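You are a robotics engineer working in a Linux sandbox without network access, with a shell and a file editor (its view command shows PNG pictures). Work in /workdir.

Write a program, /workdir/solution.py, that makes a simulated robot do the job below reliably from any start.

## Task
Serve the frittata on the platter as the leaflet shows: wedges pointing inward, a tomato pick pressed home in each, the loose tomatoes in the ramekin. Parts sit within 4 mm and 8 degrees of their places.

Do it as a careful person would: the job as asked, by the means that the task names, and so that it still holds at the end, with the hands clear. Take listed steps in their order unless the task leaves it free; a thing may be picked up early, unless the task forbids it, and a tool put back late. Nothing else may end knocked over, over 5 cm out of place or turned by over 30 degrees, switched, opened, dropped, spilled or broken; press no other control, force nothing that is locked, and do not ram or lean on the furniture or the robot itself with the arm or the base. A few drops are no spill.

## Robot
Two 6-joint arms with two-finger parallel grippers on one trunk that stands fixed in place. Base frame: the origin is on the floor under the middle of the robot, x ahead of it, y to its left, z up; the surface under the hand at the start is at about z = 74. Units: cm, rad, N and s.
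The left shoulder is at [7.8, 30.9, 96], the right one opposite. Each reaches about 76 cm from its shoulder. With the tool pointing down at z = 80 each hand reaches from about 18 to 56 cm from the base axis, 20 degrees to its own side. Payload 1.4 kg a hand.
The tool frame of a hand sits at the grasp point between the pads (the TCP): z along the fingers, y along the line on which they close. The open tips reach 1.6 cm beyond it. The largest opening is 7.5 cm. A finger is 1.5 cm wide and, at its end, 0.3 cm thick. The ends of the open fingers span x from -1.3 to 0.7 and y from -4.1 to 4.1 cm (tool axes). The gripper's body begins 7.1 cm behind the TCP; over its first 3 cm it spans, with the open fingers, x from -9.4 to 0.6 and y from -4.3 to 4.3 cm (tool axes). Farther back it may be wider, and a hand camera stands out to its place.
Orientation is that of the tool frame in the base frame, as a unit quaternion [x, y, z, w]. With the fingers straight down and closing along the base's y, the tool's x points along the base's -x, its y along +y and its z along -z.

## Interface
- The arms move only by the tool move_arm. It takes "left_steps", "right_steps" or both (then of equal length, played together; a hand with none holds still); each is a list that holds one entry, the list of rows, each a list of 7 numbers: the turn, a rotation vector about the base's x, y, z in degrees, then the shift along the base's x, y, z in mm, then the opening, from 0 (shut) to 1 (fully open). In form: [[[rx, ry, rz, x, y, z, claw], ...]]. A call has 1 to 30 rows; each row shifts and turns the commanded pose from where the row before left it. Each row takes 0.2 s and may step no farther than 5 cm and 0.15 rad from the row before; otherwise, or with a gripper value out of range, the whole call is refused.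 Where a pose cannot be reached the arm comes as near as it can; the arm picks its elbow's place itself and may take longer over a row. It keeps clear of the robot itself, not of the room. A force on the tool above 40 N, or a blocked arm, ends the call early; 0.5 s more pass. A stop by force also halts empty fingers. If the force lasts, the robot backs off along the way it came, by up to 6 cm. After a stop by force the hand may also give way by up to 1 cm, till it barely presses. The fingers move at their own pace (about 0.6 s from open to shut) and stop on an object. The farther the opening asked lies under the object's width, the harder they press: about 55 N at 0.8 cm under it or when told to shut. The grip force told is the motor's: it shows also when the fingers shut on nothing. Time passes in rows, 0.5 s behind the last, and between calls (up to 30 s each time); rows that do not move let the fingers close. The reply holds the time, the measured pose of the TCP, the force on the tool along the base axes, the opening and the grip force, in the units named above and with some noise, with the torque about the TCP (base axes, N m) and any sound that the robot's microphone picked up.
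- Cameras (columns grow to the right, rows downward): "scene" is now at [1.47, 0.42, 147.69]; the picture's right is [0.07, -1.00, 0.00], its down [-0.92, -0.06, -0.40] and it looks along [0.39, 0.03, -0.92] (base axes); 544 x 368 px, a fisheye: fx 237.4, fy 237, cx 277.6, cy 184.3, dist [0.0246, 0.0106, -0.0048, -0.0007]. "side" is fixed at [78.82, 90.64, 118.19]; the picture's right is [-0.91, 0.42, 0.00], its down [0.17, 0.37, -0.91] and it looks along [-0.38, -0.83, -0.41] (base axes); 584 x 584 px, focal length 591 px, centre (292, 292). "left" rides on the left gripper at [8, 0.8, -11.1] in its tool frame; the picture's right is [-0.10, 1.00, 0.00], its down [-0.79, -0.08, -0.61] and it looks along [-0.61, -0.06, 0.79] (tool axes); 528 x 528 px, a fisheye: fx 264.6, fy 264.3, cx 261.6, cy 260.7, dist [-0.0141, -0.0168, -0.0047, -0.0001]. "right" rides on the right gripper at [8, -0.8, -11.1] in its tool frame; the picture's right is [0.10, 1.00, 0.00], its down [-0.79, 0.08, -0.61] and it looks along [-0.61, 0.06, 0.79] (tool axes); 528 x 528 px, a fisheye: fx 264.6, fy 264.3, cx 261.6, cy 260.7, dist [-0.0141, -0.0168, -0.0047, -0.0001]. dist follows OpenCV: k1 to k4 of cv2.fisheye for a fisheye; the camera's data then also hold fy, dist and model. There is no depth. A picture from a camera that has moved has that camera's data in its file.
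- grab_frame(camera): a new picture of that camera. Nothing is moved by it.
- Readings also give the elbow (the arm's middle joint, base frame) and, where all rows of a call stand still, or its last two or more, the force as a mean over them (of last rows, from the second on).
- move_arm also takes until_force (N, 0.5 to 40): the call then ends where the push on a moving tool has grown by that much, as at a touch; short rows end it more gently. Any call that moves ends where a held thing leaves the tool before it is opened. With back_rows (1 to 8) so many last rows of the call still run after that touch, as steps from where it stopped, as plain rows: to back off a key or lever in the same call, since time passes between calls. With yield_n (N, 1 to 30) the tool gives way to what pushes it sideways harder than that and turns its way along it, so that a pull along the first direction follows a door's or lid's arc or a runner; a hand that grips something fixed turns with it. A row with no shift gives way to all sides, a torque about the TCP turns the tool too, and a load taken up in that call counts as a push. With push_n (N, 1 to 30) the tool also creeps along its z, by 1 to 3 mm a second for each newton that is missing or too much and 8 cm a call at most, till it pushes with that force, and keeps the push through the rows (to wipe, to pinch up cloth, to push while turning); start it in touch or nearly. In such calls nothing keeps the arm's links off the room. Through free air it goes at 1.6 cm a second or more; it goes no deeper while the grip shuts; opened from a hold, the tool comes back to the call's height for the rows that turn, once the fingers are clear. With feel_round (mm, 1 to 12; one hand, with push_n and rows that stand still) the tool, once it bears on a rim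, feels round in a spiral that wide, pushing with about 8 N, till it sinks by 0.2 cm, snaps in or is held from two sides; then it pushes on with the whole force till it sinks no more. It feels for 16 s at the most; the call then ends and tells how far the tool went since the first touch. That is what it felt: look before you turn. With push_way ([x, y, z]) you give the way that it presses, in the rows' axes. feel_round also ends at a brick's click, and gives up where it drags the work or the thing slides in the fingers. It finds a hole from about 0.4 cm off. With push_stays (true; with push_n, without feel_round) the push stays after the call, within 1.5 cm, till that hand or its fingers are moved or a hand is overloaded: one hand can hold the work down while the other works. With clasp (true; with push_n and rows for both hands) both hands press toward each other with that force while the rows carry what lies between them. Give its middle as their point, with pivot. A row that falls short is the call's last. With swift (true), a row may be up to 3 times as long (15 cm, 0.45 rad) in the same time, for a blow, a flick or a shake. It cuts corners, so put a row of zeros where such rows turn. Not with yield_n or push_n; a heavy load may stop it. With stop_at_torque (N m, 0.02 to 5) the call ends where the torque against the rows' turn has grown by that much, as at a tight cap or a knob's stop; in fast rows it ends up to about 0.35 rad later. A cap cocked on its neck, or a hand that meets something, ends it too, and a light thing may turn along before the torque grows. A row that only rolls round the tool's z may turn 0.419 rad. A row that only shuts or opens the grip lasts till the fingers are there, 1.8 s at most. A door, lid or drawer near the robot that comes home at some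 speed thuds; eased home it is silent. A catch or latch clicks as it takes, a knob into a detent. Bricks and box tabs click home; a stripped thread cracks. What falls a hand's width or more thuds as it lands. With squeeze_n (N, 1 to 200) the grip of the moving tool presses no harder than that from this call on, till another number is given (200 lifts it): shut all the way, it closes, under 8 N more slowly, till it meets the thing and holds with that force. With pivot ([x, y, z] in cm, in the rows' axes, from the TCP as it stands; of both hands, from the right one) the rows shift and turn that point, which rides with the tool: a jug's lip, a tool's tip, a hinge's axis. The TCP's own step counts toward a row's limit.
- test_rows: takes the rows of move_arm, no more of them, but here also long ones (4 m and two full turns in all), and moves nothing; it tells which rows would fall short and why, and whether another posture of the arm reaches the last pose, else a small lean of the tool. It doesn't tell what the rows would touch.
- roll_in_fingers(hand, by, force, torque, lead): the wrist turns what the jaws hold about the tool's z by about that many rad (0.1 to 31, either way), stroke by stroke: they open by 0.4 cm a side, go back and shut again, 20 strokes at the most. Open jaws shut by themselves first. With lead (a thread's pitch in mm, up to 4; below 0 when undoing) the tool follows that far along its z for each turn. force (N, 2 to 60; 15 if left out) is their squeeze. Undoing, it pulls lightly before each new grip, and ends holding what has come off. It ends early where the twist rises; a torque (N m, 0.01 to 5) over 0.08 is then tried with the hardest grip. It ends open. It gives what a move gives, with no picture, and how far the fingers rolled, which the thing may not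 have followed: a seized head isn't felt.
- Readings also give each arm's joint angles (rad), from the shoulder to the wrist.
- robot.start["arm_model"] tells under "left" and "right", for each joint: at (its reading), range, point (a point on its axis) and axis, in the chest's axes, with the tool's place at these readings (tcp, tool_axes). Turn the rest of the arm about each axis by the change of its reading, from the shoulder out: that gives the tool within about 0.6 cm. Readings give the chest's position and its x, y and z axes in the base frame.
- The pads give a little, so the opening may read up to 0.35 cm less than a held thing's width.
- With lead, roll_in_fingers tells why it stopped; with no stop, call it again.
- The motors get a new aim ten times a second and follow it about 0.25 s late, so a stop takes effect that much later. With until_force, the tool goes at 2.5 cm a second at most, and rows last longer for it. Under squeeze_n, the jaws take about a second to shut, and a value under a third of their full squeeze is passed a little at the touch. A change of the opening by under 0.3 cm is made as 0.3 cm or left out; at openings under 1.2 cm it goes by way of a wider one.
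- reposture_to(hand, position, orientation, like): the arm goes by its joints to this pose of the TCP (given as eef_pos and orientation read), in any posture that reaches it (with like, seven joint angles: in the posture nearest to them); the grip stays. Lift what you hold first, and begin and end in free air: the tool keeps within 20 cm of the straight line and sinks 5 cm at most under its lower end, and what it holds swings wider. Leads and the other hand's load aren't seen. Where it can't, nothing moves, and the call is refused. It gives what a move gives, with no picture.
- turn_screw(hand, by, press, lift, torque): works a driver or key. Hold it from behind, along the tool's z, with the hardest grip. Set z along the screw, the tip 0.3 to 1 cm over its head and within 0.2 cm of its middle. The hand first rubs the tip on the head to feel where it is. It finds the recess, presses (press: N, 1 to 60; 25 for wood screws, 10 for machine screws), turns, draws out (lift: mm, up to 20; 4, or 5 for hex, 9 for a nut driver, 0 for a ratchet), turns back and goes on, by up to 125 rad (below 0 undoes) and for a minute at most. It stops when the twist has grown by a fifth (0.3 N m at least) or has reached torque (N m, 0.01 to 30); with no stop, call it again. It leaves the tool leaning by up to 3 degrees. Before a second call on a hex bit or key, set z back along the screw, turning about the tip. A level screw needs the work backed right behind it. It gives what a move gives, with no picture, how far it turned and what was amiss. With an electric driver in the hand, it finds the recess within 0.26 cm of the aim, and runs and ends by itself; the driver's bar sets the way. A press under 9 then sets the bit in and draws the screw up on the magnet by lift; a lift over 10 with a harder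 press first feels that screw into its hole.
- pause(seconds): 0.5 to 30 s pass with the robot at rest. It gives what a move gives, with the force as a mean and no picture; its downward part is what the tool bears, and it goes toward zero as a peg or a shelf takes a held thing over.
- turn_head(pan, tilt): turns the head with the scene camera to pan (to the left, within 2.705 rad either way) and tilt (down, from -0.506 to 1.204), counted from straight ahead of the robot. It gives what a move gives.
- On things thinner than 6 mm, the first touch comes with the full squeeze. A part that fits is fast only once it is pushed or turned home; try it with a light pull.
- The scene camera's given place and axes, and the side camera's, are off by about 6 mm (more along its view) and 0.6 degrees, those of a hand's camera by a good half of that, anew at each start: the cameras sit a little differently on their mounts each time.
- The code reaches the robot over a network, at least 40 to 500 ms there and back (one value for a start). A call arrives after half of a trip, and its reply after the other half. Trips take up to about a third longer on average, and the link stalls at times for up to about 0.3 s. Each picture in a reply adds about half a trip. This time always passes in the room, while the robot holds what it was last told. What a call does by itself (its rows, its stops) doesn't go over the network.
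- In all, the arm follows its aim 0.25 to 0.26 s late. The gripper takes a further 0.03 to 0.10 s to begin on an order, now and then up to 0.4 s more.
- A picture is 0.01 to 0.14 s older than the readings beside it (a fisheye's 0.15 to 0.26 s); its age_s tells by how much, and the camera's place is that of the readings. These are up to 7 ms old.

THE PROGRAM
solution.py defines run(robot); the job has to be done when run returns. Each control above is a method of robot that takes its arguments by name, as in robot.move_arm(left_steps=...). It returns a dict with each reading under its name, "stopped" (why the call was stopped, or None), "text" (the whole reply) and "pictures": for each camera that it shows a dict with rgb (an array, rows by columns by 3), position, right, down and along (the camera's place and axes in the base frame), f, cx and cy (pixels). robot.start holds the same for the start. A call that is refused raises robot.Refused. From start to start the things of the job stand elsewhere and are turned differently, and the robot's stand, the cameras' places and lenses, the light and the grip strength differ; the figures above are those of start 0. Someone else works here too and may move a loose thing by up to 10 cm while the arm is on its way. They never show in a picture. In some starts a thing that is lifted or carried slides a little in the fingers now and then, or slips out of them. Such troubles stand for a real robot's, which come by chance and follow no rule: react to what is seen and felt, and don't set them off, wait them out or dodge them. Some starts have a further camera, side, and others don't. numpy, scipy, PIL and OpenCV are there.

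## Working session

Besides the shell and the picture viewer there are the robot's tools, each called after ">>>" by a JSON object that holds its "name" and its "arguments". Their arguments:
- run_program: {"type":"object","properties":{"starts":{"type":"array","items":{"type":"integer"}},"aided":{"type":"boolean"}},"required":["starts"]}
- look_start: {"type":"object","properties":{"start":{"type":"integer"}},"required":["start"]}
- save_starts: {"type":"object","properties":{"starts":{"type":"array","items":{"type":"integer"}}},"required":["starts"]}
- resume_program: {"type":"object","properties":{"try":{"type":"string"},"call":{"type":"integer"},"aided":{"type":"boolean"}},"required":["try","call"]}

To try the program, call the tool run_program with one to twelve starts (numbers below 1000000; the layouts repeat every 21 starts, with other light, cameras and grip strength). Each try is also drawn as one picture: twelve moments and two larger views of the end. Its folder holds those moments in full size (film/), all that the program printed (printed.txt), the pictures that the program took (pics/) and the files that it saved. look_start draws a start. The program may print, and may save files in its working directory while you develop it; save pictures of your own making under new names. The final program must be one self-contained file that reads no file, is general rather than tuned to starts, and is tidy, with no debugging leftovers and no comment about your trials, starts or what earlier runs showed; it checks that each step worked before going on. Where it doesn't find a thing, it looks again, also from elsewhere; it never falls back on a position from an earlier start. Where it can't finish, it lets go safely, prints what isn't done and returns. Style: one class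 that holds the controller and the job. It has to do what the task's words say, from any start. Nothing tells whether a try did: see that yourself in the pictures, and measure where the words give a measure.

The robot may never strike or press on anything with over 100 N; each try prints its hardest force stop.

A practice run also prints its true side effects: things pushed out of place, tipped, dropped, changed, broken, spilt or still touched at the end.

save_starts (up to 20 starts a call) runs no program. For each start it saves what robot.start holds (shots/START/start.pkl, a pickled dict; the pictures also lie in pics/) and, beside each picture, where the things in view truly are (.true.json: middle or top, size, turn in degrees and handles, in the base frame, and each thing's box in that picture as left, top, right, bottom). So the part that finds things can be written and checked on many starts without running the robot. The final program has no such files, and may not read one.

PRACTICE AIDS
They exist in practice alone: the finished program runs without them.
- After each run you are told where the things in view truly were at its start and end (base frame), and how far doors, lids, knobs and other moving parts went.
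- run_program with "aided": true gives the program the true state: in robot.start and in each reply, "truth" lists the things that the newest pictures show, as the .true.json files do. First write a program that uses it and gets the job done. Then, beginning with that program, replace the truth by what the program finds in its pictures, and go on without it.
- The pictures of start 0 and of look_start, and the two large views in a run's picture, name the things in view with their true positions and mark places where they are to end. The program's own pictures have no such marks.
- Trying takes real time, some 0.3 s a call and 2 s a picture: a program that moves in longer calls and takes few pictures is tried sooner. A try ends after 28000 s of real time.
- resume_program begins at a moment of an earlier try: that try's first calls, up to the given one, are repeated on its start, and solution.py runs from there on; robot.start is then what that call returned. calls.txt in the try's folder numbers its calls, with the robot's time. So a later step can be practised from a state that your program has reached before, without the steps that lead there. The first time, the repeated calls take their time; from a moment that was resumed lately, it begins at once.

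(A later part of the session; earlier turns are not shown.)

```bash
cd /workdir; ls; ls src dev; wc -l src/*; cat mk.sh; cat src/a_geometry.py
```

```text
dev
mk.sh
pics
runs
sh.py
shots
solution.py
src
start0
tl.py
v
dev:
M0.pkl
__pycache__
b1.py
b2.py
base0.py
cal_005_start0.pkl
cal_005_start2.pkl
f1.py
f2.py
f3.py
fl0.pkl
fl1.pkl
fl10.pkl
fl2.pkl
fl3.pkl
fl4.pkl
fl5.pkl
fl6.pkl
fl7.pkl
fl8.pkl
fl9.pkl
fls.py
geo.py
kin.py
leaf1.npy
leaf2.npy
lib.py
occ28.npy
occ9.npy
off.py
p1.py
p2.py
p3.py
p4.py
p5.py
p6.py
p7.py
p8.py
sv.py
t1.py
t2.py
t3.py
t4.py
t5.py
t6.py
t7.py
t8.py
t9.py
truecam.py
vis0.py
vis1.py
w0.pkl
w1.pkl
w10.pkl
w2.pkl
w3.pkl
w4.pkl
w5.pkl
w6.pkl
w7.pkl
w8.pkl
w9.pkl
wrap_survey.py

src:
a_geometry.py
b_views.py
b_wfind.py
c_room.py
e_motion.py
  363 src/a_geometry.py
  245 src/b_views.py
  163 src/b_wfind.py
   36 src/c_room.py
  123 src/e_motion.py
  930 total
#!/bin/bash
# mk.sh [wrapper]: builds lib.py (no run) and solution.py
cd /workdir; cat src/[a-y]_*.py > dev/lib.py
if [ -n "$1" ]; then cat dev/lib.py dev/wrap_$1.py > solution.py; else cat dev/lib.py src/z_run.py > solution.py; fi
python -c "import ast;ast.parse(open('solution.py').read())"; wc -l solution.py
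"""Serves the frittata as the leaflet shows it.

The hands' cameras survey the table, and the same pictures calibrate the arms. The ramekin, the
tomatoes, the wedges and the picks then go onto the platter in the leaflet's order. The far side of
the platter is out of reach, so both hands turn it by its rim like a turntable.
Lengths are in cm, angles in rad, forces in N; a pose is a 4 x 4 matrix in the base frame.
"""
import itertools
from types import SimpleNamespace as Record

import cv2
import numpy as np
from scipy import ndimage
from scipy.spatial import ConvexHull
from scipy.spatial.transform import Rotation

HANDS = ("left", "right")
TABLE = 74.0
UP = np.array([0.0, 0.0, 1.0])
DOWNWARD = np.diag([-1.0, 1.0, -1.0])
SECTOR = np.pi / 3
deg = np.radians


# ---------------------------------------------------------------- geometry

def norm(v):
    return np.linalg.norm(v, axis=-1)


def unit(v):
    return np.asarray(v, float) / (norm(v)[..., None] + 1e-12)


def wrap(angle, period=2 * np.pi):
    return (angle + period / 2) % period - period / 2


def heading(v):
    return np.arctan2(v[..., 1], v[..., 0])


def polar(angle):
    return np.stack([np.cos(angle), np.sin(angle), np.zeros_like(angle)], -1)


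def about(axis, angle):
    """Rotation matrices about one of the coordinate axes."""
    out = np.zeros(np.shape(angle) + (3, 3))
    i, j = (axis + 1) % 3, (axis + 2) % 3
    out[..., axis, axis] = 1
    out[..., i, i] = out[..., j, j] = np.cos(angle)
    out[..., j, i] = np.sin(angle)
    out[..., i, j] = -np.sin(angle)
    return out


def turn(vector):
    return Rotation.from_rotvec(vector).as_matrix()


def turn_between(a, b):
    """The least rotation that takes direction a to direction b."""
    return turn(unit(np.cross(a, b)) * np.arccos(np.clip(unit(a) @ unit(b), -1, 1)))


def pose(rotation, position):
    out = np.zeros(np.broadcast_shapes(np.shape(rotation)[:-2], np.shape(position)[:-1]) + (4, 4))
    out[..., :3, :3], out[..., :3, 3], out[..., 3, 3] = rotation, position, 1
    return out


def rot(frame):
    return frame[..., :3, :3]


def pos(frame):
    return frame[..., :3, 3]


def inverse(frame):
    back = np.swapaxes(rot(frame), -1, -2)
    return pose(back, -(back @ frame[..., :3, 3:])[..., 0])


def apply(frame, points):
    """Points of a frame, given in its parent; many frames take a list of points each."""
    offset = pos(frame) if np.ndim(points) == 1 or frame.ndim == 2 else pos(frame)[..., None, :]
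    return np.asarray(points, float) @ np.swapaxes(rot(frame), -1, -2) + offset


def shifted(frame, by):
    return pose(rot(frame), pos(frame) + by)


def nudged(frame, twist):
    """The frame turned about its origin by twist[:3] and shifted by twist[3:]."""
    return pose(turn(twist[:3]) @ rot(frame), pos(frame) + twist[3:])


def twist_to(a, b):
    return np.r_[Rotation.from_matrix(rot(b) @ rot(a).T).as_rotvec(), pos(b) - pos(a)]


def placed(rotation, local, point):
    """Poses with these rotations that bring their own point `local` to `point`."""
    return pose(rotation, point - (rotation @ np.asarray(local, float)[..., None])[..., 0])


def grid(*axes):
    return [a.ravel() for a in np.meshgrid(*axes, indexing="ij")]


def tool_rotation(yaw, bank, tilt):
    """Fingers down; tilt leans them away from the camera, bank lifts one finger over the other."""
    return about(2, yaw) @ about(0, bank) @ about(1, -np.asarray(tilt)) @ DOWNWARD


def eased(count):
    t = np.arange(1, count + 1) / count
    return 1 - (1 - t) ** 2 * (1 + 2 * t)


# ---------------------------------------------------------------- arms

STIFFNESS = np.array([80.0, 80.0, 80.0, 10.0, 10.0, 10.0])
FULL_GAP = 7.5
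# How an arm departs from its readings: joint offsets, sag per N m, play, the camera's seat, the base's place.
FLAW_MEAN = np.r_[0, -5, -3, -10, 0, 0, 0, 0.85, -0.15, 6, 0, 7, -3.9, -1.5, 0, -2, -2.1, -3.9, [0] * 9] / 1e3
FLAW_SPREAD = np.r_[8, 8, 8, 35, 30, 30, 0.1, 0.5, 0.6, 3, 8, 5, [1] * 6, [5] * 3, [300] * 3, [3000] * 3] / 1e3
# How far a joint trails its command, in mrad: constant, friction, load, friction under load.
LAG_MEAN = np.array([[0, 6, 0, 0], [-2, 9, -0.4, 2.4], [-3, 11, 0, 1.5], [0, 17, 0, 3], [0, 17, 0, 0], [0, 14, 0, 0]])
LAG_SPREAD = np.array([2, 3, 0.3, 0.4] * 6)


def read_arm(start, hand):
    """The arm's dimensions and limits: a turntable, three parallel joints, a side joint and a roll."""
    model, used = start["arm_model"][hand], [0, 1, 3, 4, 5, 6]
    chest = np.round(start["chest position"], 1)
    point, axis, at = (np.array(model[key], float)[used] for key in ("point", "axis", "at"))
    point += chest
    tool, outward = np.array(model["tool_axes"]).T, np.cross(axis[1], UP)
    sign = np.sign([axis[0, 2], 1, 1, 1, axis[4] @ outward, -axis[5] @ tool[:, 2]])
    forearm = point[3] - point[2]
    bend = at[1] + at[2] - np.arctan2(forearm @ outward, forearm[2])
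    zero = np.array([0, 0, bend, -bend, np.pi / 2, 0])
    reach = np.linalg.lstsq(np.c_[axis[4], -axis[5]], point[5] - point[4], rcond=None)[0][0]
    wrist = point[4] + reach * axis[4]
    limits = (np.array(model["range"])[used] - zero[:, None]) * sign[:, None]
    arm = Record(name=hand, base=np.r_[point[0, :2], point[1, 2]], flaws=FLAW_MEAN, low=limits.min(1), high=limits.max(1),
                 links=[(point[1] - point[0]) @ outward, norm(point[2] - point[1]), norm(forearm), norm(wrist - point[3])],
                 tcp=(np.array(model["tcp"]) + chest - wrist) @ tool)
    # Whatever the flaws are, together they leave the fingertips within millimetres of their reading at the start.
    q = (at - zero) * sign
    lever = 100 * jacobian(arm, q)[:3]
    drift = np.hstack([lever, lever * joint_loads(arm, q), np.zeros((3, 12)), np.eye(3)])
    arm.flaws = arm.flaw_mean = np.r_[FLAW_MEAN[:24], -drift @ FLAW_MEAN]
    arm.flaw_hold = np.diag(FLAW_SPREAD ** -2) + drift.T @ drift / 0.3 ** 2
    return arm


def skeleton(arm, q):
    """Shoulder, elbow, end of the forearm, wrist and the tool's pose."""
    outward, pitch = polar(q[..., 0]), np.cumsum(q[..., 1:4], -1)
    joints = [arm.base + arm.flaws[24:] + arm.links[0] * outward]
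    for i in range(3):
        along = np.sin(pitch[..., i, None]) * outward + np.cos(pitch[..., i, None]) * UP
        joints.append(joints[-1] + arm.links[i + 1] * along)
    rotation = (about(2, q[..., 0]) @ about(1, pitch[..., 2] - np.pi) @ about(0, q[..., 4])
                @ about(2, q[..., 5]) @ DOWNWARD)
    return (*joints, pose(rotation, joints[-1] + rotation @ arm.tcp))


def tool_pose(arm, q):
    return skeleton(arm, q)[-1]


def joint_angles(arm, tool):
    wrist = pos(tool) - rot(tool) @ arm.tcp - arm.base - arm.flaws[24:]
    yaw = heading(wrist)
    m = about(2, -yaw) @ rot(tool) @ DOWNWARD
    pitch = np.arctan2(m[..., 0, 2], m[..., 2, 2]) + np.pi
    offset, upper, fore, link = arm.links
    x = norm(wrist[..., :2]) - offset - link * np.sin(pitch)
    z = wrist[..., 2] - link * np.cos(pitch)
    elbow = np.arccos(np.clip((x * x + z * z - upper ** 2 - fore ** 2) / (2 * upper * fore), -1, 1))
    shoulder = np.arctan2(x, z) - np.arctan2(fore * np.sin(elbow), upper + fore * np.cos(elbow))
    return np.stack([yaw, shoulder, elbow, pitch - shoulder - elbow, -np.arcsin(np.clip(m[..., 1, 2], -1, 1)),
                     np.arctan2(m[..., 1, 0], m[..., 1, 1])], -1)


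def read_angles(arm, tool):
    """The joint angles that belong to a pose as the robot reports it."""
    return joint_angles(arm, shifted(tool, arm.flaws[24:]))


def joint_room(arm, q):
    """How far the joints are from their stops and the elbow from being stretched; below 0 is too near."""
    return np.minimum(np.minimum(q - arm.low, arm.high - q).min(-1) - 0.09, q[..., 2] - 0.28)


def joint_loads(arm, q):
    """The torque of gravity on each joint, in N m."""
    shoulder, elbow, end, wrist, tool = skeleton(arm, q)
    centres = np.array([(shoulder + elbow) / 2, (elbow + end) / 2, (end + wrist) / 2, wrist + rot(tool) @ [0.3, 0, 5.5]])
    weights = np.outer([1.3, 1.0, 0.45, 0.9], -0.0981 * UP)
    across = polar(q[0] + np.pi / 2)
    side = about(2, q[0]) @ about(1, q[1:4].sum() - np.pi)[:, 0]
    hinges = [(shoulder, across, 0), (elbow, across, 1), (end, across, 2), (wrist, side, 3), (wrist, -tool[:3, 2], 3)]
    return np.array([0] + [np.cross(centres[i:] - at, weights[i:]).sum(0) @ axis for at, axis, i in hinges])


def joint_flaws(flaws, loads, way):
    """True joint angles less their readings."""
    return flaws[:6] + flaws[6:12] * loads + flaws[12:18] * way


def jacobian(arm, q, point=(0, 0, 0)):
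    """Per joint: the shift of a point of the tool in m, then the tool's turn in its own axes."""
    here, there = tool_pose(arm, q), tool_pose(arm, q + 1e-4 * np.eye(6))
    shift = (apply(there, point) - apply(here, point)) / 100
    return np.hstack([shift, Rotation.from_matrix(rot(here).T @ rot(there)).as_rotvec()]).T * 1e4


def lag_terms(arm, q, way):
    """What the trailing of the joints is linear in: their friction, and an offset of the commanded pose."""
    loads, terms = joint_loads(arm, q), np.zeros((6, 30))
    for j in range(6):
        terms[j, 4 * j:4 * j + 4] = 1, way[j], loads[j], way[j] * abs(loads[j])
    jac = jacobian(arm, q)
    terms[:, 24:] = np.linalg.solve(jac.T @ jac + 1e-4 * np.eye(6), jac.T)
    return terms


# ---------------------------------------------------------------- shapes

def ring(radius, z, count=32):
    return radius * polar(np.arange(count) * 2 * np.pi / count) + z * UP


def convex(points, tint=None, radius=None):
    """A convex part; one with a tint is looked for in pictures, one with a radius is a ball."""
    points = np.asarray(points, float)
    middle = points.mean(0)
    return Record(points=points, tint=tint, radius=radius, middle=middle, size=norm(points - middle).max(),
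                  planes=np.unique(ConvexHull(points).equations.round(4), axis=0))


def ball(radius, tint=None, z=0.0):
    rings = [ring(radius * np.cos(a), z + radius * np.sin(a), 10) for a in deg([-75, -45, -15, 15, 45, 75])]
    return convex(np.vstack(rings), tint, radius)


def prism(corners, bottom, top, tint=None):
    return convex([[x, y, z] for z in (bottom, top) for x, y in corners], tint)


def cone(low_radius, bottom, high_radius, top, tint=None, count=32):
    return convex(np.vstack([ring(low_radius, bottom, count), ring(high_radius, top, count)]), tint)


def slab(length, width, height, corner, tint):
    arcs = [(np.sign(np.cos(a)) * (length / 2 - corner) + corner * np.cos(a), np.sign(np.sin(a)) * (width / 2 - corner) + corner * np.sin(a))
            for a in deg(np.add.outer([0, 90, 180, 270], [1, 30, 60, 89]).ravel())]
    return prism(arcs, 0, height, tint)


FLOOR = 0.4
WEDGE_PLACE = 9.08
WEDGE_OUTLINE = ([(-4.25, 0.24), (-4.4, 0.1), (-4.4, -0.1), (-4.25, -0.24)]
                 + [(9.5 * np.cos(a) - 5.1, 9.5 * np.sin(a)) for a in deg(np.linspace(-15.6, 15.6, 7))])
HOLE = np.array([1.35, 0.0, 1.3])
PICK_TIP = np.array([0.0, 0.0, -3.85])
SHAPES = {
    "platter": [cone(13.87, 0.2, 14.71, 1.66, "white", 120)],
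    "board": [slab(23.6, 22.6, 1.2, 2.0, "brown")],
    "holder": [slab(8.8, 15.0, 2.5, 0.6, "brown")],
    "tray": [slab(4.8, 21.8, 0.6, 1.6, "white")],
    "ramekin": [cone(3.48, 0.07, 4.31, 3.35, "blue", 48)],
    "tomato": [ball(1.18, "red")],
    "wedge": [prism(WEDGE_OUTLINE, -1.25, 1.27, "egg")],
    "pick": [ball(1.18, "red"), cone(1.33, -1.82, 1.33, -1.28, "green"),
             convex(np.vstack([ring(0.14, 3.3, 6), ring(0.14, -2.9, 6), PICK_TIP])), ball(0.35, z=3.37)],
}
# Hollow things as lines in their section (radius, height, radius, height, half thickness).
SECTIONS = {"platter": [(0, 0.2, 13.8, 0.2, 0.2), (13.8, 0.3, 14.35, 1.2, 0.38), (3.9, 0.4, 3.9, 0.7, 0.2)],
            "ramekin": [(0, 0.2, 3.2, 0.2, 0.2), (3.2, 0.2, 4.1, 3.2, 0.2)]}

# A finger from its tip backward: z, front edge, back edge, thickness.
FINGER = np.array([[1.6, 0.55, 0.0, 0.3], [0.9, 0.62, -0.7, 0.38], [0.0, 0.7, -1.7, 0.5], [-0.8, 0.75, -2.55, 0.7],
                   [-2.0, 0.8, -3.9, 1.25], [-3.5, 0.9, -5.5, 1.95], [-5.0, 1.0, -8.5, 2.6], [-6.5, 1.0, -9.0, 2.6]])
FINGER_PARTS = [(side, convex([[x, side * y, z] for z, front, back, thick in rows for x in (front, back) for y in (0, thick)]))
                for side in (1, -1) for rows in (FINGER[:4], FINGER[3:6], FINGER[5:] * [1, 1, 0.6, 1])]
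PALM_PARTS = [prism([(-9.4, -4.5), (-9.4, 4.5), (0.9, 4.5), (0.9, -4.5)], -10, -6.5), prism(ring(3.2, 0, 12)[:, :2] - [4.4, 0], -20, -8)]


def hand_spheres():
    """The hand as rows of x, y, z, radius, and the side to which each one moves as the fingers open."""
    rows = []
    for z in np.r_[1.6:-1:-0.5, -1.5:-7:-1.0]:
        front, back, thick = (np.interp(-z, -FINGER[:, 0], FINGER[:, i]) for i in (1, 2, 3))
        for x in np.linspace(back, front, 2 + int((front - back) / (0.8 if z > -1 else 1.5))):
            rows += [(x, side * y, z, 0 if z > -1 else 0.15, side) for side in (1, -1) for y in (0, thick)]
    rows += [(x, y, z, 1.2, 0) for x, y, z in zip(*grid(np.linspace(-8.4, -0.2, 6), np.linspace(-3.5, 3.5, 5), [-7.4, -9.3]))]
    rows += [(-4.4, 0, z, 3.6, 0) for z in (-11.5, -14, -16.5)] + [(x, 0, -12, 1.2, 0) for x in (0, 2, 4, 6)]
    return np.array(rows + [(8.9, y, -12, 1.7, 0) for y in (-0.8, 0.8)])


HAND = hand_spheres()


def hand_points(tool, gap):
    return apply(tool, HAND[:, :3] + np.outer(HAND[:, 4] * gap / 2, [0, 1, 0]))


def true_angles(arm, reading=None, way=None):
    reading, way = (arm.reading, arm.way) if reading is None else (reading, way)
    return reading + joint_flaws(arm.flaws, joint_loads(arm, reading), way)


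def true_pose(arm):
    return tool_pose(arm, true_angles(arm))


def hand_parts(tool, gap):
    fingers = [(part, tool @ pose(np.eye(3), [0, side * gap / 2, 0])) for side, part in FINGER_PARTS]
    return fingers + [(part, tool) for part in PALM_PARTS]


def link_spheres(arm, q):
    """Centres and radii of spheres that fill the arm's links."""
    shoulder, elbow, end, wrist, _ = skeleton(arm, q)
    spans = [(shoulder, elbow, (0.4, 0.6, 0.8, 1.0), 5.0), (elbow, end, (0.2, 0.4, 0.6, 0.8), 4.8), (end, wrist, (0, 0.6), 4.2)]
    return (np.stack([a + t * (b - a) for a, b, steps, _ in spans for t in steps], -2),
            np.array([radius for _, _, steps, radius in spans for _ in steps]))


def arm_spheres(arm, q):
    """A coarse hull of a whole arm, to keep the two arms apart."""
    links, radii = link_spheres(arm, q)
    hand = [[-4.4, 0, -14], [-4.2, 0, -7], [-1, 0, -1], [7, 0, -12]]
    return np.concatenate([links, apply(tool_pose(arm, q), hand)], -2), np.r_[radii, 5, 7.5, 5, 4]


def distance_to(thing, points):
    """Signed distance from points to a thing, good up to a few cm."""
    local = apply(inverse(thing.pose), points)
    if thing.kind in SECTIONS:
        flat, out = np.c_[norm(local[:, :2]), local[:, 2]], []
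        for r0, z0, r1, z1, thick in SECTIONS[thing.kind]:
            offset, span = flat - [r0, z0], np.array([r1 - r0, z1 - z0])
            out.append(norm(offset - np.outer(np.clip(offset @ span / (span @ span), 0, 1), span)) - thick)
        if thing.kind == "platter":
            aside = flat[:, 0] * np.sin(wrap(heading(local), SECTOR))
            out.append(norm(np.c_[aside, flat[:, 0] - np.clip(flat[:, 0], 4, 14), flat[:, 1] - 0.6]) - 0.3)
        return np.min(out, 0)
    return np.min([norm(local - part.middle) - part.radius if part.radius
                   else (local @ part.planes[:, :3].T + part.planes[:, 3]).max(1) for part in SHAPES[thing.kind]], 0)


def parts_of(things):
    return [(part, thing.pose) for thing in things for part in SHAPES[thing.kind]]
```

```bash
cd /workdir; cat src/b_views.py
```

```text
# ---------------------------------------------------------------- pictures

# A pixel is described by how yellow, how red and how bright it is; a tint is a direction in that space.
TINTS = {"red": (0, 1, 0), "egg": (1, -1.5, 0), "green": (0, -1, 0), "blue": (-1, 0, 0), "white": (-1, 0, 0),
         "brown": (0, 4, -0.1)}
# By how much a tint must exceed the table's to count at all, and to count in full.
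RAMPS = {"red": (0.3, 0.6), "egg": (0.08, 0.25), "green": (0.06, 0.2), "blue": (0.4, 0.65), "white": (0.06, 0.18),
         "brown": (0.05, 0.3)}
LENS_CIRCLE = 272
JOINT_SLACK = 0.002


def camera_pose(picture):
    axes = np.array([picture[key] for key in ("right", "down", "along")]).T
    return pose(Rotation.from_matrix(axes).as_matrix(), picture["position"])


def make_view(picture, arm, other):
    """A picture of a hand's camera, with its colours, its place and how far the robot lets it see."""
    red, green, blue = cv2.split(np.log(cv2.GaussianBlur(picture["rgb"].astype(np.float32), (0, 0), 0.7) + 4))
    view = Record(arm=arm, rgb=picture["rgb"], colour=cv2.merge([(red + green) / 2 - blue, red - green, (red + green + blue) / 3]),
                  focal=np.array([picture["f"], picture["fy"]]), centre=np.array([picture["cx"], picture["cy"]]),
                  dist=picture["dist"], reading=read_angles(arm, camera_pose(picture) @ inverse(arm.seat)),
                  way=arm.way, slack=np.zeros(6))
    view.loads = joint_loads(arm, view.reading)
    view.tool, view.eye = mounted(view, arm.flaws)
    height, width = view.rgb.shape[:2]
    pixels = np.stack(np.meshgrid(np.arange(1, width, 2.0), np.arange(1, height, 2.0)), -1)
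    rays = rays_of(view, pixels.reshape(-1, 2))
    depth = np.where(norm(pixels - view.centre).ravel() < LENS_CIRCLE, np.inf, 0)
    for part, frame in hand_parts(view.tool, arm.gap):
        depth = np.minimum(depth, entry(part, frame, pos(view.eye), rays, 0.2))
    for spheres in (arm_spheres(other, true_angles(other)), link_spheres(arm, view.reading)):
        for centre, radius in zip(*spheres):
            depth = np.minimum(depth, ball_entry(centre - pos(view.eye), radius + 0.5, rays))
    view.depth = np.pad(depth.reshape(pixels.shape[:2])[2:-2, 2:-2], 2).astype(np.float32)
    return view


def mounted(view, flaws):
    """The poses of the tool and of the camera, had the arm these flaws."""
    tool = tool_pose(view.arm, view.reading + joint_flaws(flaws, view.loads, view.way) + view.slack)
    tool = shifted(tool, flaws[24:] - view.arm.flaws[24:])
    return tool, tool @ view.arm.seat @ pose(turn(flaws[18:21]), flaws[21:24])


def lens(view, angle):
    return 1 + np.polyval([*view.dist[::-1], 0], angle ** 2)


def project(view, points):
    local = (points - pos(view.eye)) @ rot(view.eye)
    aside = norm(local[..., :2]) + 1e-9
    angle = np.arctan2(aside, local[..., 2])
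    return local[..., :2] * (angle * lens(view, np.minimum(angle, 1.2)) / aside)[..., None] * view.focal + view.centre


def rays_of(view, pixels):
    flat = (pixels - view.centre) / view.focal
    angle = bent = norm(flat)
    for _ in range(4):
        angle = bent / lens(view, np.minimum(angle, 1.2))
    return np.c_[unit(flat) * np.sin(angle)[:, None], np.cos(angle)] @ rot(view.eye).T


def sample(image, pixels, mode=cv2.INTER_LINEAR):
    """The image's values at any array of pixels."""
    count = pixels.size // 2
    rows = np.resize((pixels - 0.5).astype(np.float32), (count // 512 + 1, 512, 2))
    values = cv2.remap(image, rows, None, mode, borderMode=cv2.BORDER_REPLICATE)
    return values.reshape(-1, *image.shape[2:])[:count].reshape(pixels.shape[:-1] + image.shape[2:]).astype(np.float32)


def ball_entry(centre, radius, rays):
    along = rays @ centre
    inside = radius ** 2 - centre @ centre + along ** 2
    return np.where((inside > 0) & (along > 0), along - np.sqrt(np.abs(inside)), np.inf)


def entry(part, frame, eye, rays, pad=0.0):
    """How far rays from the eye go until they enter the part."""
    eye, rays = apply(inverse(frame), eye), rays @ rot(frame)
    if part.radius:
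        return ball_entry(part.middle - eye, part.radius + pad, rays)
    out = np.full(len(rays), np.inf)
    aside = part.middle - eye
    near = norm(np.cross(rays, aside)) < part.size + pad + 0.5
    slope = rays[near] @ part.planes[:, :3].T + 1e-9
    cut = -(part.planes[:, :3] @ eye + part.planes[:, 3] - pad) / slope
    first, last = np.where(slope < 0, cut, 0).max(1, initial=0), np.where(slope > 0, cut, np.inf).min(1, initial=np.inf)
    out[near] = np.where(first < last, first, np.inf)
    return out


def in_sight(view, points, blockers=()):
    """The pixels of points, and which of the points neither the robot nor a blocking part hides."""
    pixels, away = project(view, points), points - pos(view.eye)
    seen = sample(view.depth, pixels / 2, cv2.INTER_NEAREST) > norm(away)
    for part, frame in blockers:
        if seen.any():
            seen[seen] = entry(part, frame, pos(view.eye), unit(away[seen]), 0.03) > norm(away[seen])
    return pixels, seen


def outline(part, eye):
    """Points on the part's silhouette as seen from the eye, with their tangents."""
    count = int(np.clip(14 * part.size + 20, 36, 130))
    ahead = unit(part.middle - eye)
    right = unit(np.cross(ahead, [0.3, 0.5, 0.8]))
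    down = np.cross(ahead, right)
    if part.radius:
        sine, circle = min(part.radius / norm(part.middle - eye), 1), ring(1, 0, count)[:, :2]
        return (part.middle + part.radius * (np.sqrt(1 - sine ** 2) * circle @ [right, down] - sine * ahead),
                circle @ [down, -right])
    away = part.points - eye
    flat = away @ np.c_[right, down] / np.maximum(away @ ahead, 0.01)[:, None]
    corners = part.points[cv2.convexHull(flat.astype(np.float32), returnPoints=False)[:, 0]]
    sides = np.roll(corners, -1, 0) - corners
    ends = np.r_[0, np.cumsum(norm(unit(corners + sides - eye) - unit(corners - eye)))]
    spots = (np.arange(count) + 0.5) / count * ends[-1]
    k = np.searchsorted(ends, spots) - 1
    return corners[k] + sides[k] * ((spots - ends[k]) / np.diff(ends)[k])[:, None], unit(sides[k])


def peaks(responses, steps):
    """Where each row has its maximum, between samples, and how high that is."""
    i, rows = np.clip(responses.argmax(1), 1, len(steps) - 2), np.arange(len(responses))
    before, top, after = responses[rows, i - 1], responses[rows, i], responses[rows, i + 1]
    return steps[i] + np.clip((before - after) / np.minimum(2 * (before - 2 * top + after), -1e-9), -1, 1) * (steps[1] - steps[0]), top


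def shade(view, tint, pixels):
    """How strongly pixels show a tint, with no heed to shades that lie far beyond its range."""
    low, high = RAMPS[tint]
    return np.clip((sample(view.colour, pixels) - view.arm.table) @ TINTS[tint], 2 * low - high, 2 * high - low)


def find_edges(view, tint, pixels, normals, width):
    """Along each normal: the offset at which the tint ends, and how sharply it does."""
    steps = np.arange(-2.5 * width - 2, 2.5 * width + 2.01, 0.5)
    lines = pixels[:, None] + steps[:, None] * normals[:, None]
    lines = lines + np.array([-1, 0, 1])[:, None, None, None] * (normals[:, None, ::-1] * [1, -1])
    shades, rgb = shade(view, tint, lines).mean(0), sample(view.rgb, lines).mean(0)
    drop = np.pad(shades[:, :-6] - shades[:, 6:], ((0, 0), (3, 3)))
    rough, strength = peaks(drop * np.exp(-0.5 * (steps / (1.5 * width)) ** 2), steps)
    change = np.pad(norm(rgb[:, :-4] - rgb[:, 4:]), ((0, 0), (2, 2)))
    return peaks(change * np.exp(-0.5 * ((steps - rough[:, None]) / 1.5) ** 2), steps)[0], strength


def best_shift(view, pieces, reach):
    """The shift in the picture, within reach, that lays the pieces of an outline best on the edges of their tints."""
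    shifts = np.stack(grid(*[np.arange(-reach, reach + 1, 2.0)] * 2), -1)
    drop = np.hstack([shade(view, tint, pixels + shifts[:, None] - 3 * normals) - shade(view, tint, pixels + shifts[:, None] + 3 * normals)
                      for _, pixels, normals, tint in pieces])
    return shifts[np.argmax(np.clip(drop, -0.3, 0.3).mean(1) - 0.03 * (norm(shifts) / reach) ** 2)]


def trace(view, thing, width, others=(), reach=0):
    """The visible outline of a thing: its own points, where the picture shows them, the normals, the contrast."""
    eye, own = apply(inverse(thing.pose), pos(view.eye)), [part for part in SHAPES[thing.kind] if part.tint]
    pieces = []
    for part in own:
        points, tangents = outline(part, eye)
        spot = unit(apply(thing.pose, part.middle) - pos(view.eye))
        blockers = [(other, thing.pose) for other in own if other is not part]
        for other, frame in others:
            away = apply(frame, other.middle) - pos(view.eye)
            if norm(np.cross(away, spot)) < other.size + part.size * norm(away) / norm(part.middle - eye) + 0.5:
                blockers.append((other, frame))
        pixels, seen = in_sight(view, apply(thing.pose, points), blockers)
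        normals = unit(project(view, apply(thing.pose, points + 0.02 * tangents)) - pixels)[:, ::-1] * [1, -1]
        normals *= np.sign((normals * (pixels - project(view, apply(thing.pose, part.middle)))).sum(1))[:, None]
        if seen.any():
            pieces.append((points[seen], pixels[seen], normals[seen], part.tint))
    if sum(len(piece[0]) for piece in pieces) < 10:
        return None
    points, pixels, normals = (np.concatenate([piece[i] for piece in pieces]) for i in range(3))
    shift = best_shift(view, pieces, reach) if reach else 0
    offsets, strength = np.hstack([find_edges(view, tint, at + shift, out, width) for _, at, out, tint in pieces])
    return Record(view=view, thing=thing, points=points, pixels=pixels + shift + offsets[:, None] * normals,
                  normals=normals, strength=strength)


def misses(sighting):
    """By how many pixels the outline misses the edges, and how that changes as its points move."""
    points = apply(sighting.thing.pose, sighting.points)
    errors = ((project(sighting.view, points + np.vstack([[0, 0, 0], 1e-3 * np.eye(3)])[:, None]) - sighting.pixels) * sighting.normals).sum(-1)
    return errors[0], points, (errors[1:] - errors[0]).T * 1e3


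def adjust(views, things, widths, others=(), reach=0, arms=()):
    """Fits the poses of things to their outlines in the views; given arms, it fits their flaws as well.

    Each thing is held to thing.anchor with thing.hold, a weight matrix on its twist. It gets thing.match,
    the share of its visible outline that lies on an edge, and thing.shown, the number of such points.
    """
    spans = [slice(6 * i, 6 * i + 6) for i in range(len(things))]
    first = 6 * len(things)
    flaw_spans = {arm.name: np.arange(27) + first + 27 * i for i, arm in enumerate(arms)}
    slack_spans = [np.arange(6) + first + 27 * len(arms) + 6 * i for i in range(len(views) if arms else 0)]
    size = first + 27 * len(arms) + 6 * len(slack_spans)
    for width in widths:
        sightings = [(i, j, trace(view, thing, width, parts_of([t for t in [*things, *others] if t is not thing]), reach))
                     for i, view in enumerate(views) for j, thing in enumerate(things)]
        sightings = [entry for entry in sightings if entry[2]]
        for loose in (8, 3, 1.5, 1, 1) if reach else (2, 1, 1):
            normal, pull = 1e-6 * np.eye(size), np.zeros(size)
            for thing, span in zip(things, spans):
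                normal[span, span] += thing.hold
                pull[span] -= thing.hold @ twist_to(thing.anchor, thing.pose)
            for arm in arms:
                span = flaw_spans[arm.name]
                normal[np.ix_(span, span)] += arm.flaw_hold
                pull[span] -= arm.flaw_hold @ (arm.flaws - arm.flaw_mean)
            levers = []
            for view, span in zip(views, slack_spans):
                normal[span, span] += JOINT_SLACK ** -2
                pull[span] -= view.slack / JOINT_SLACK ** 2
                lever = np.array([twist_to(view.eye, mounted(view, view.arm.flaws + step)[1]) for step in 1e-5 * np.eye(27)]).T * 1e5
                levers.append(np.hstack([lever, lever[:, :6]]))
            for i, j, sighting in sightings:
                errors, points, slopes = misses(sighting)
                terms, index = np.hstack([np.cross(points - pos(things[j].pose), slopes), slopes]), np.r_[spans[j]]
                if arms:
                    terms = np.hstack([terms, -np.hstack([np.cross(points - pos(views[i].eye), slopes), slopes]) @ levers[i]])
                    index = np.r_[index, flaw_spans[views[i].arm.name], slack_spans[i]]
                weights = np.clip(sighting.strength / 0.15, 0, 1) / (1 + (errors / (0.6 * width * loose)) ** 2) / width ** 2
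                normal[np.ix_(index, index)] += terms.T @ (terms * weights[:, None])
                pull[index] -= terms.T @ (weights * errors)
            step = np.linalg.solve(normal, pull)
            for thing, span in zip(things, spans):
                thing.pose = nudged(thing.pose, step[span])
            for arm in arms:
                arm.flaws = arm.flaws + step[flaw_spans[arm.name]]
            for view, span in zip(views, slack_spans):
                view.slack = view.slack + step[span]
                view.tool, view.eye = mounted(view, view.arm.flaws)
        reach = 0
    for thing in things:
        hits = [(np.abs(misses(s)[0]) < 1.2) & (s.strength > 0.08) for _, _, s in sightings if s.thing is thing]
        thing.shown = sum(hit.sum() for hit in hits)
        thing.match = thing.shown / max(sum(len(hit) for hit in hits), 1)
    return sightings
```

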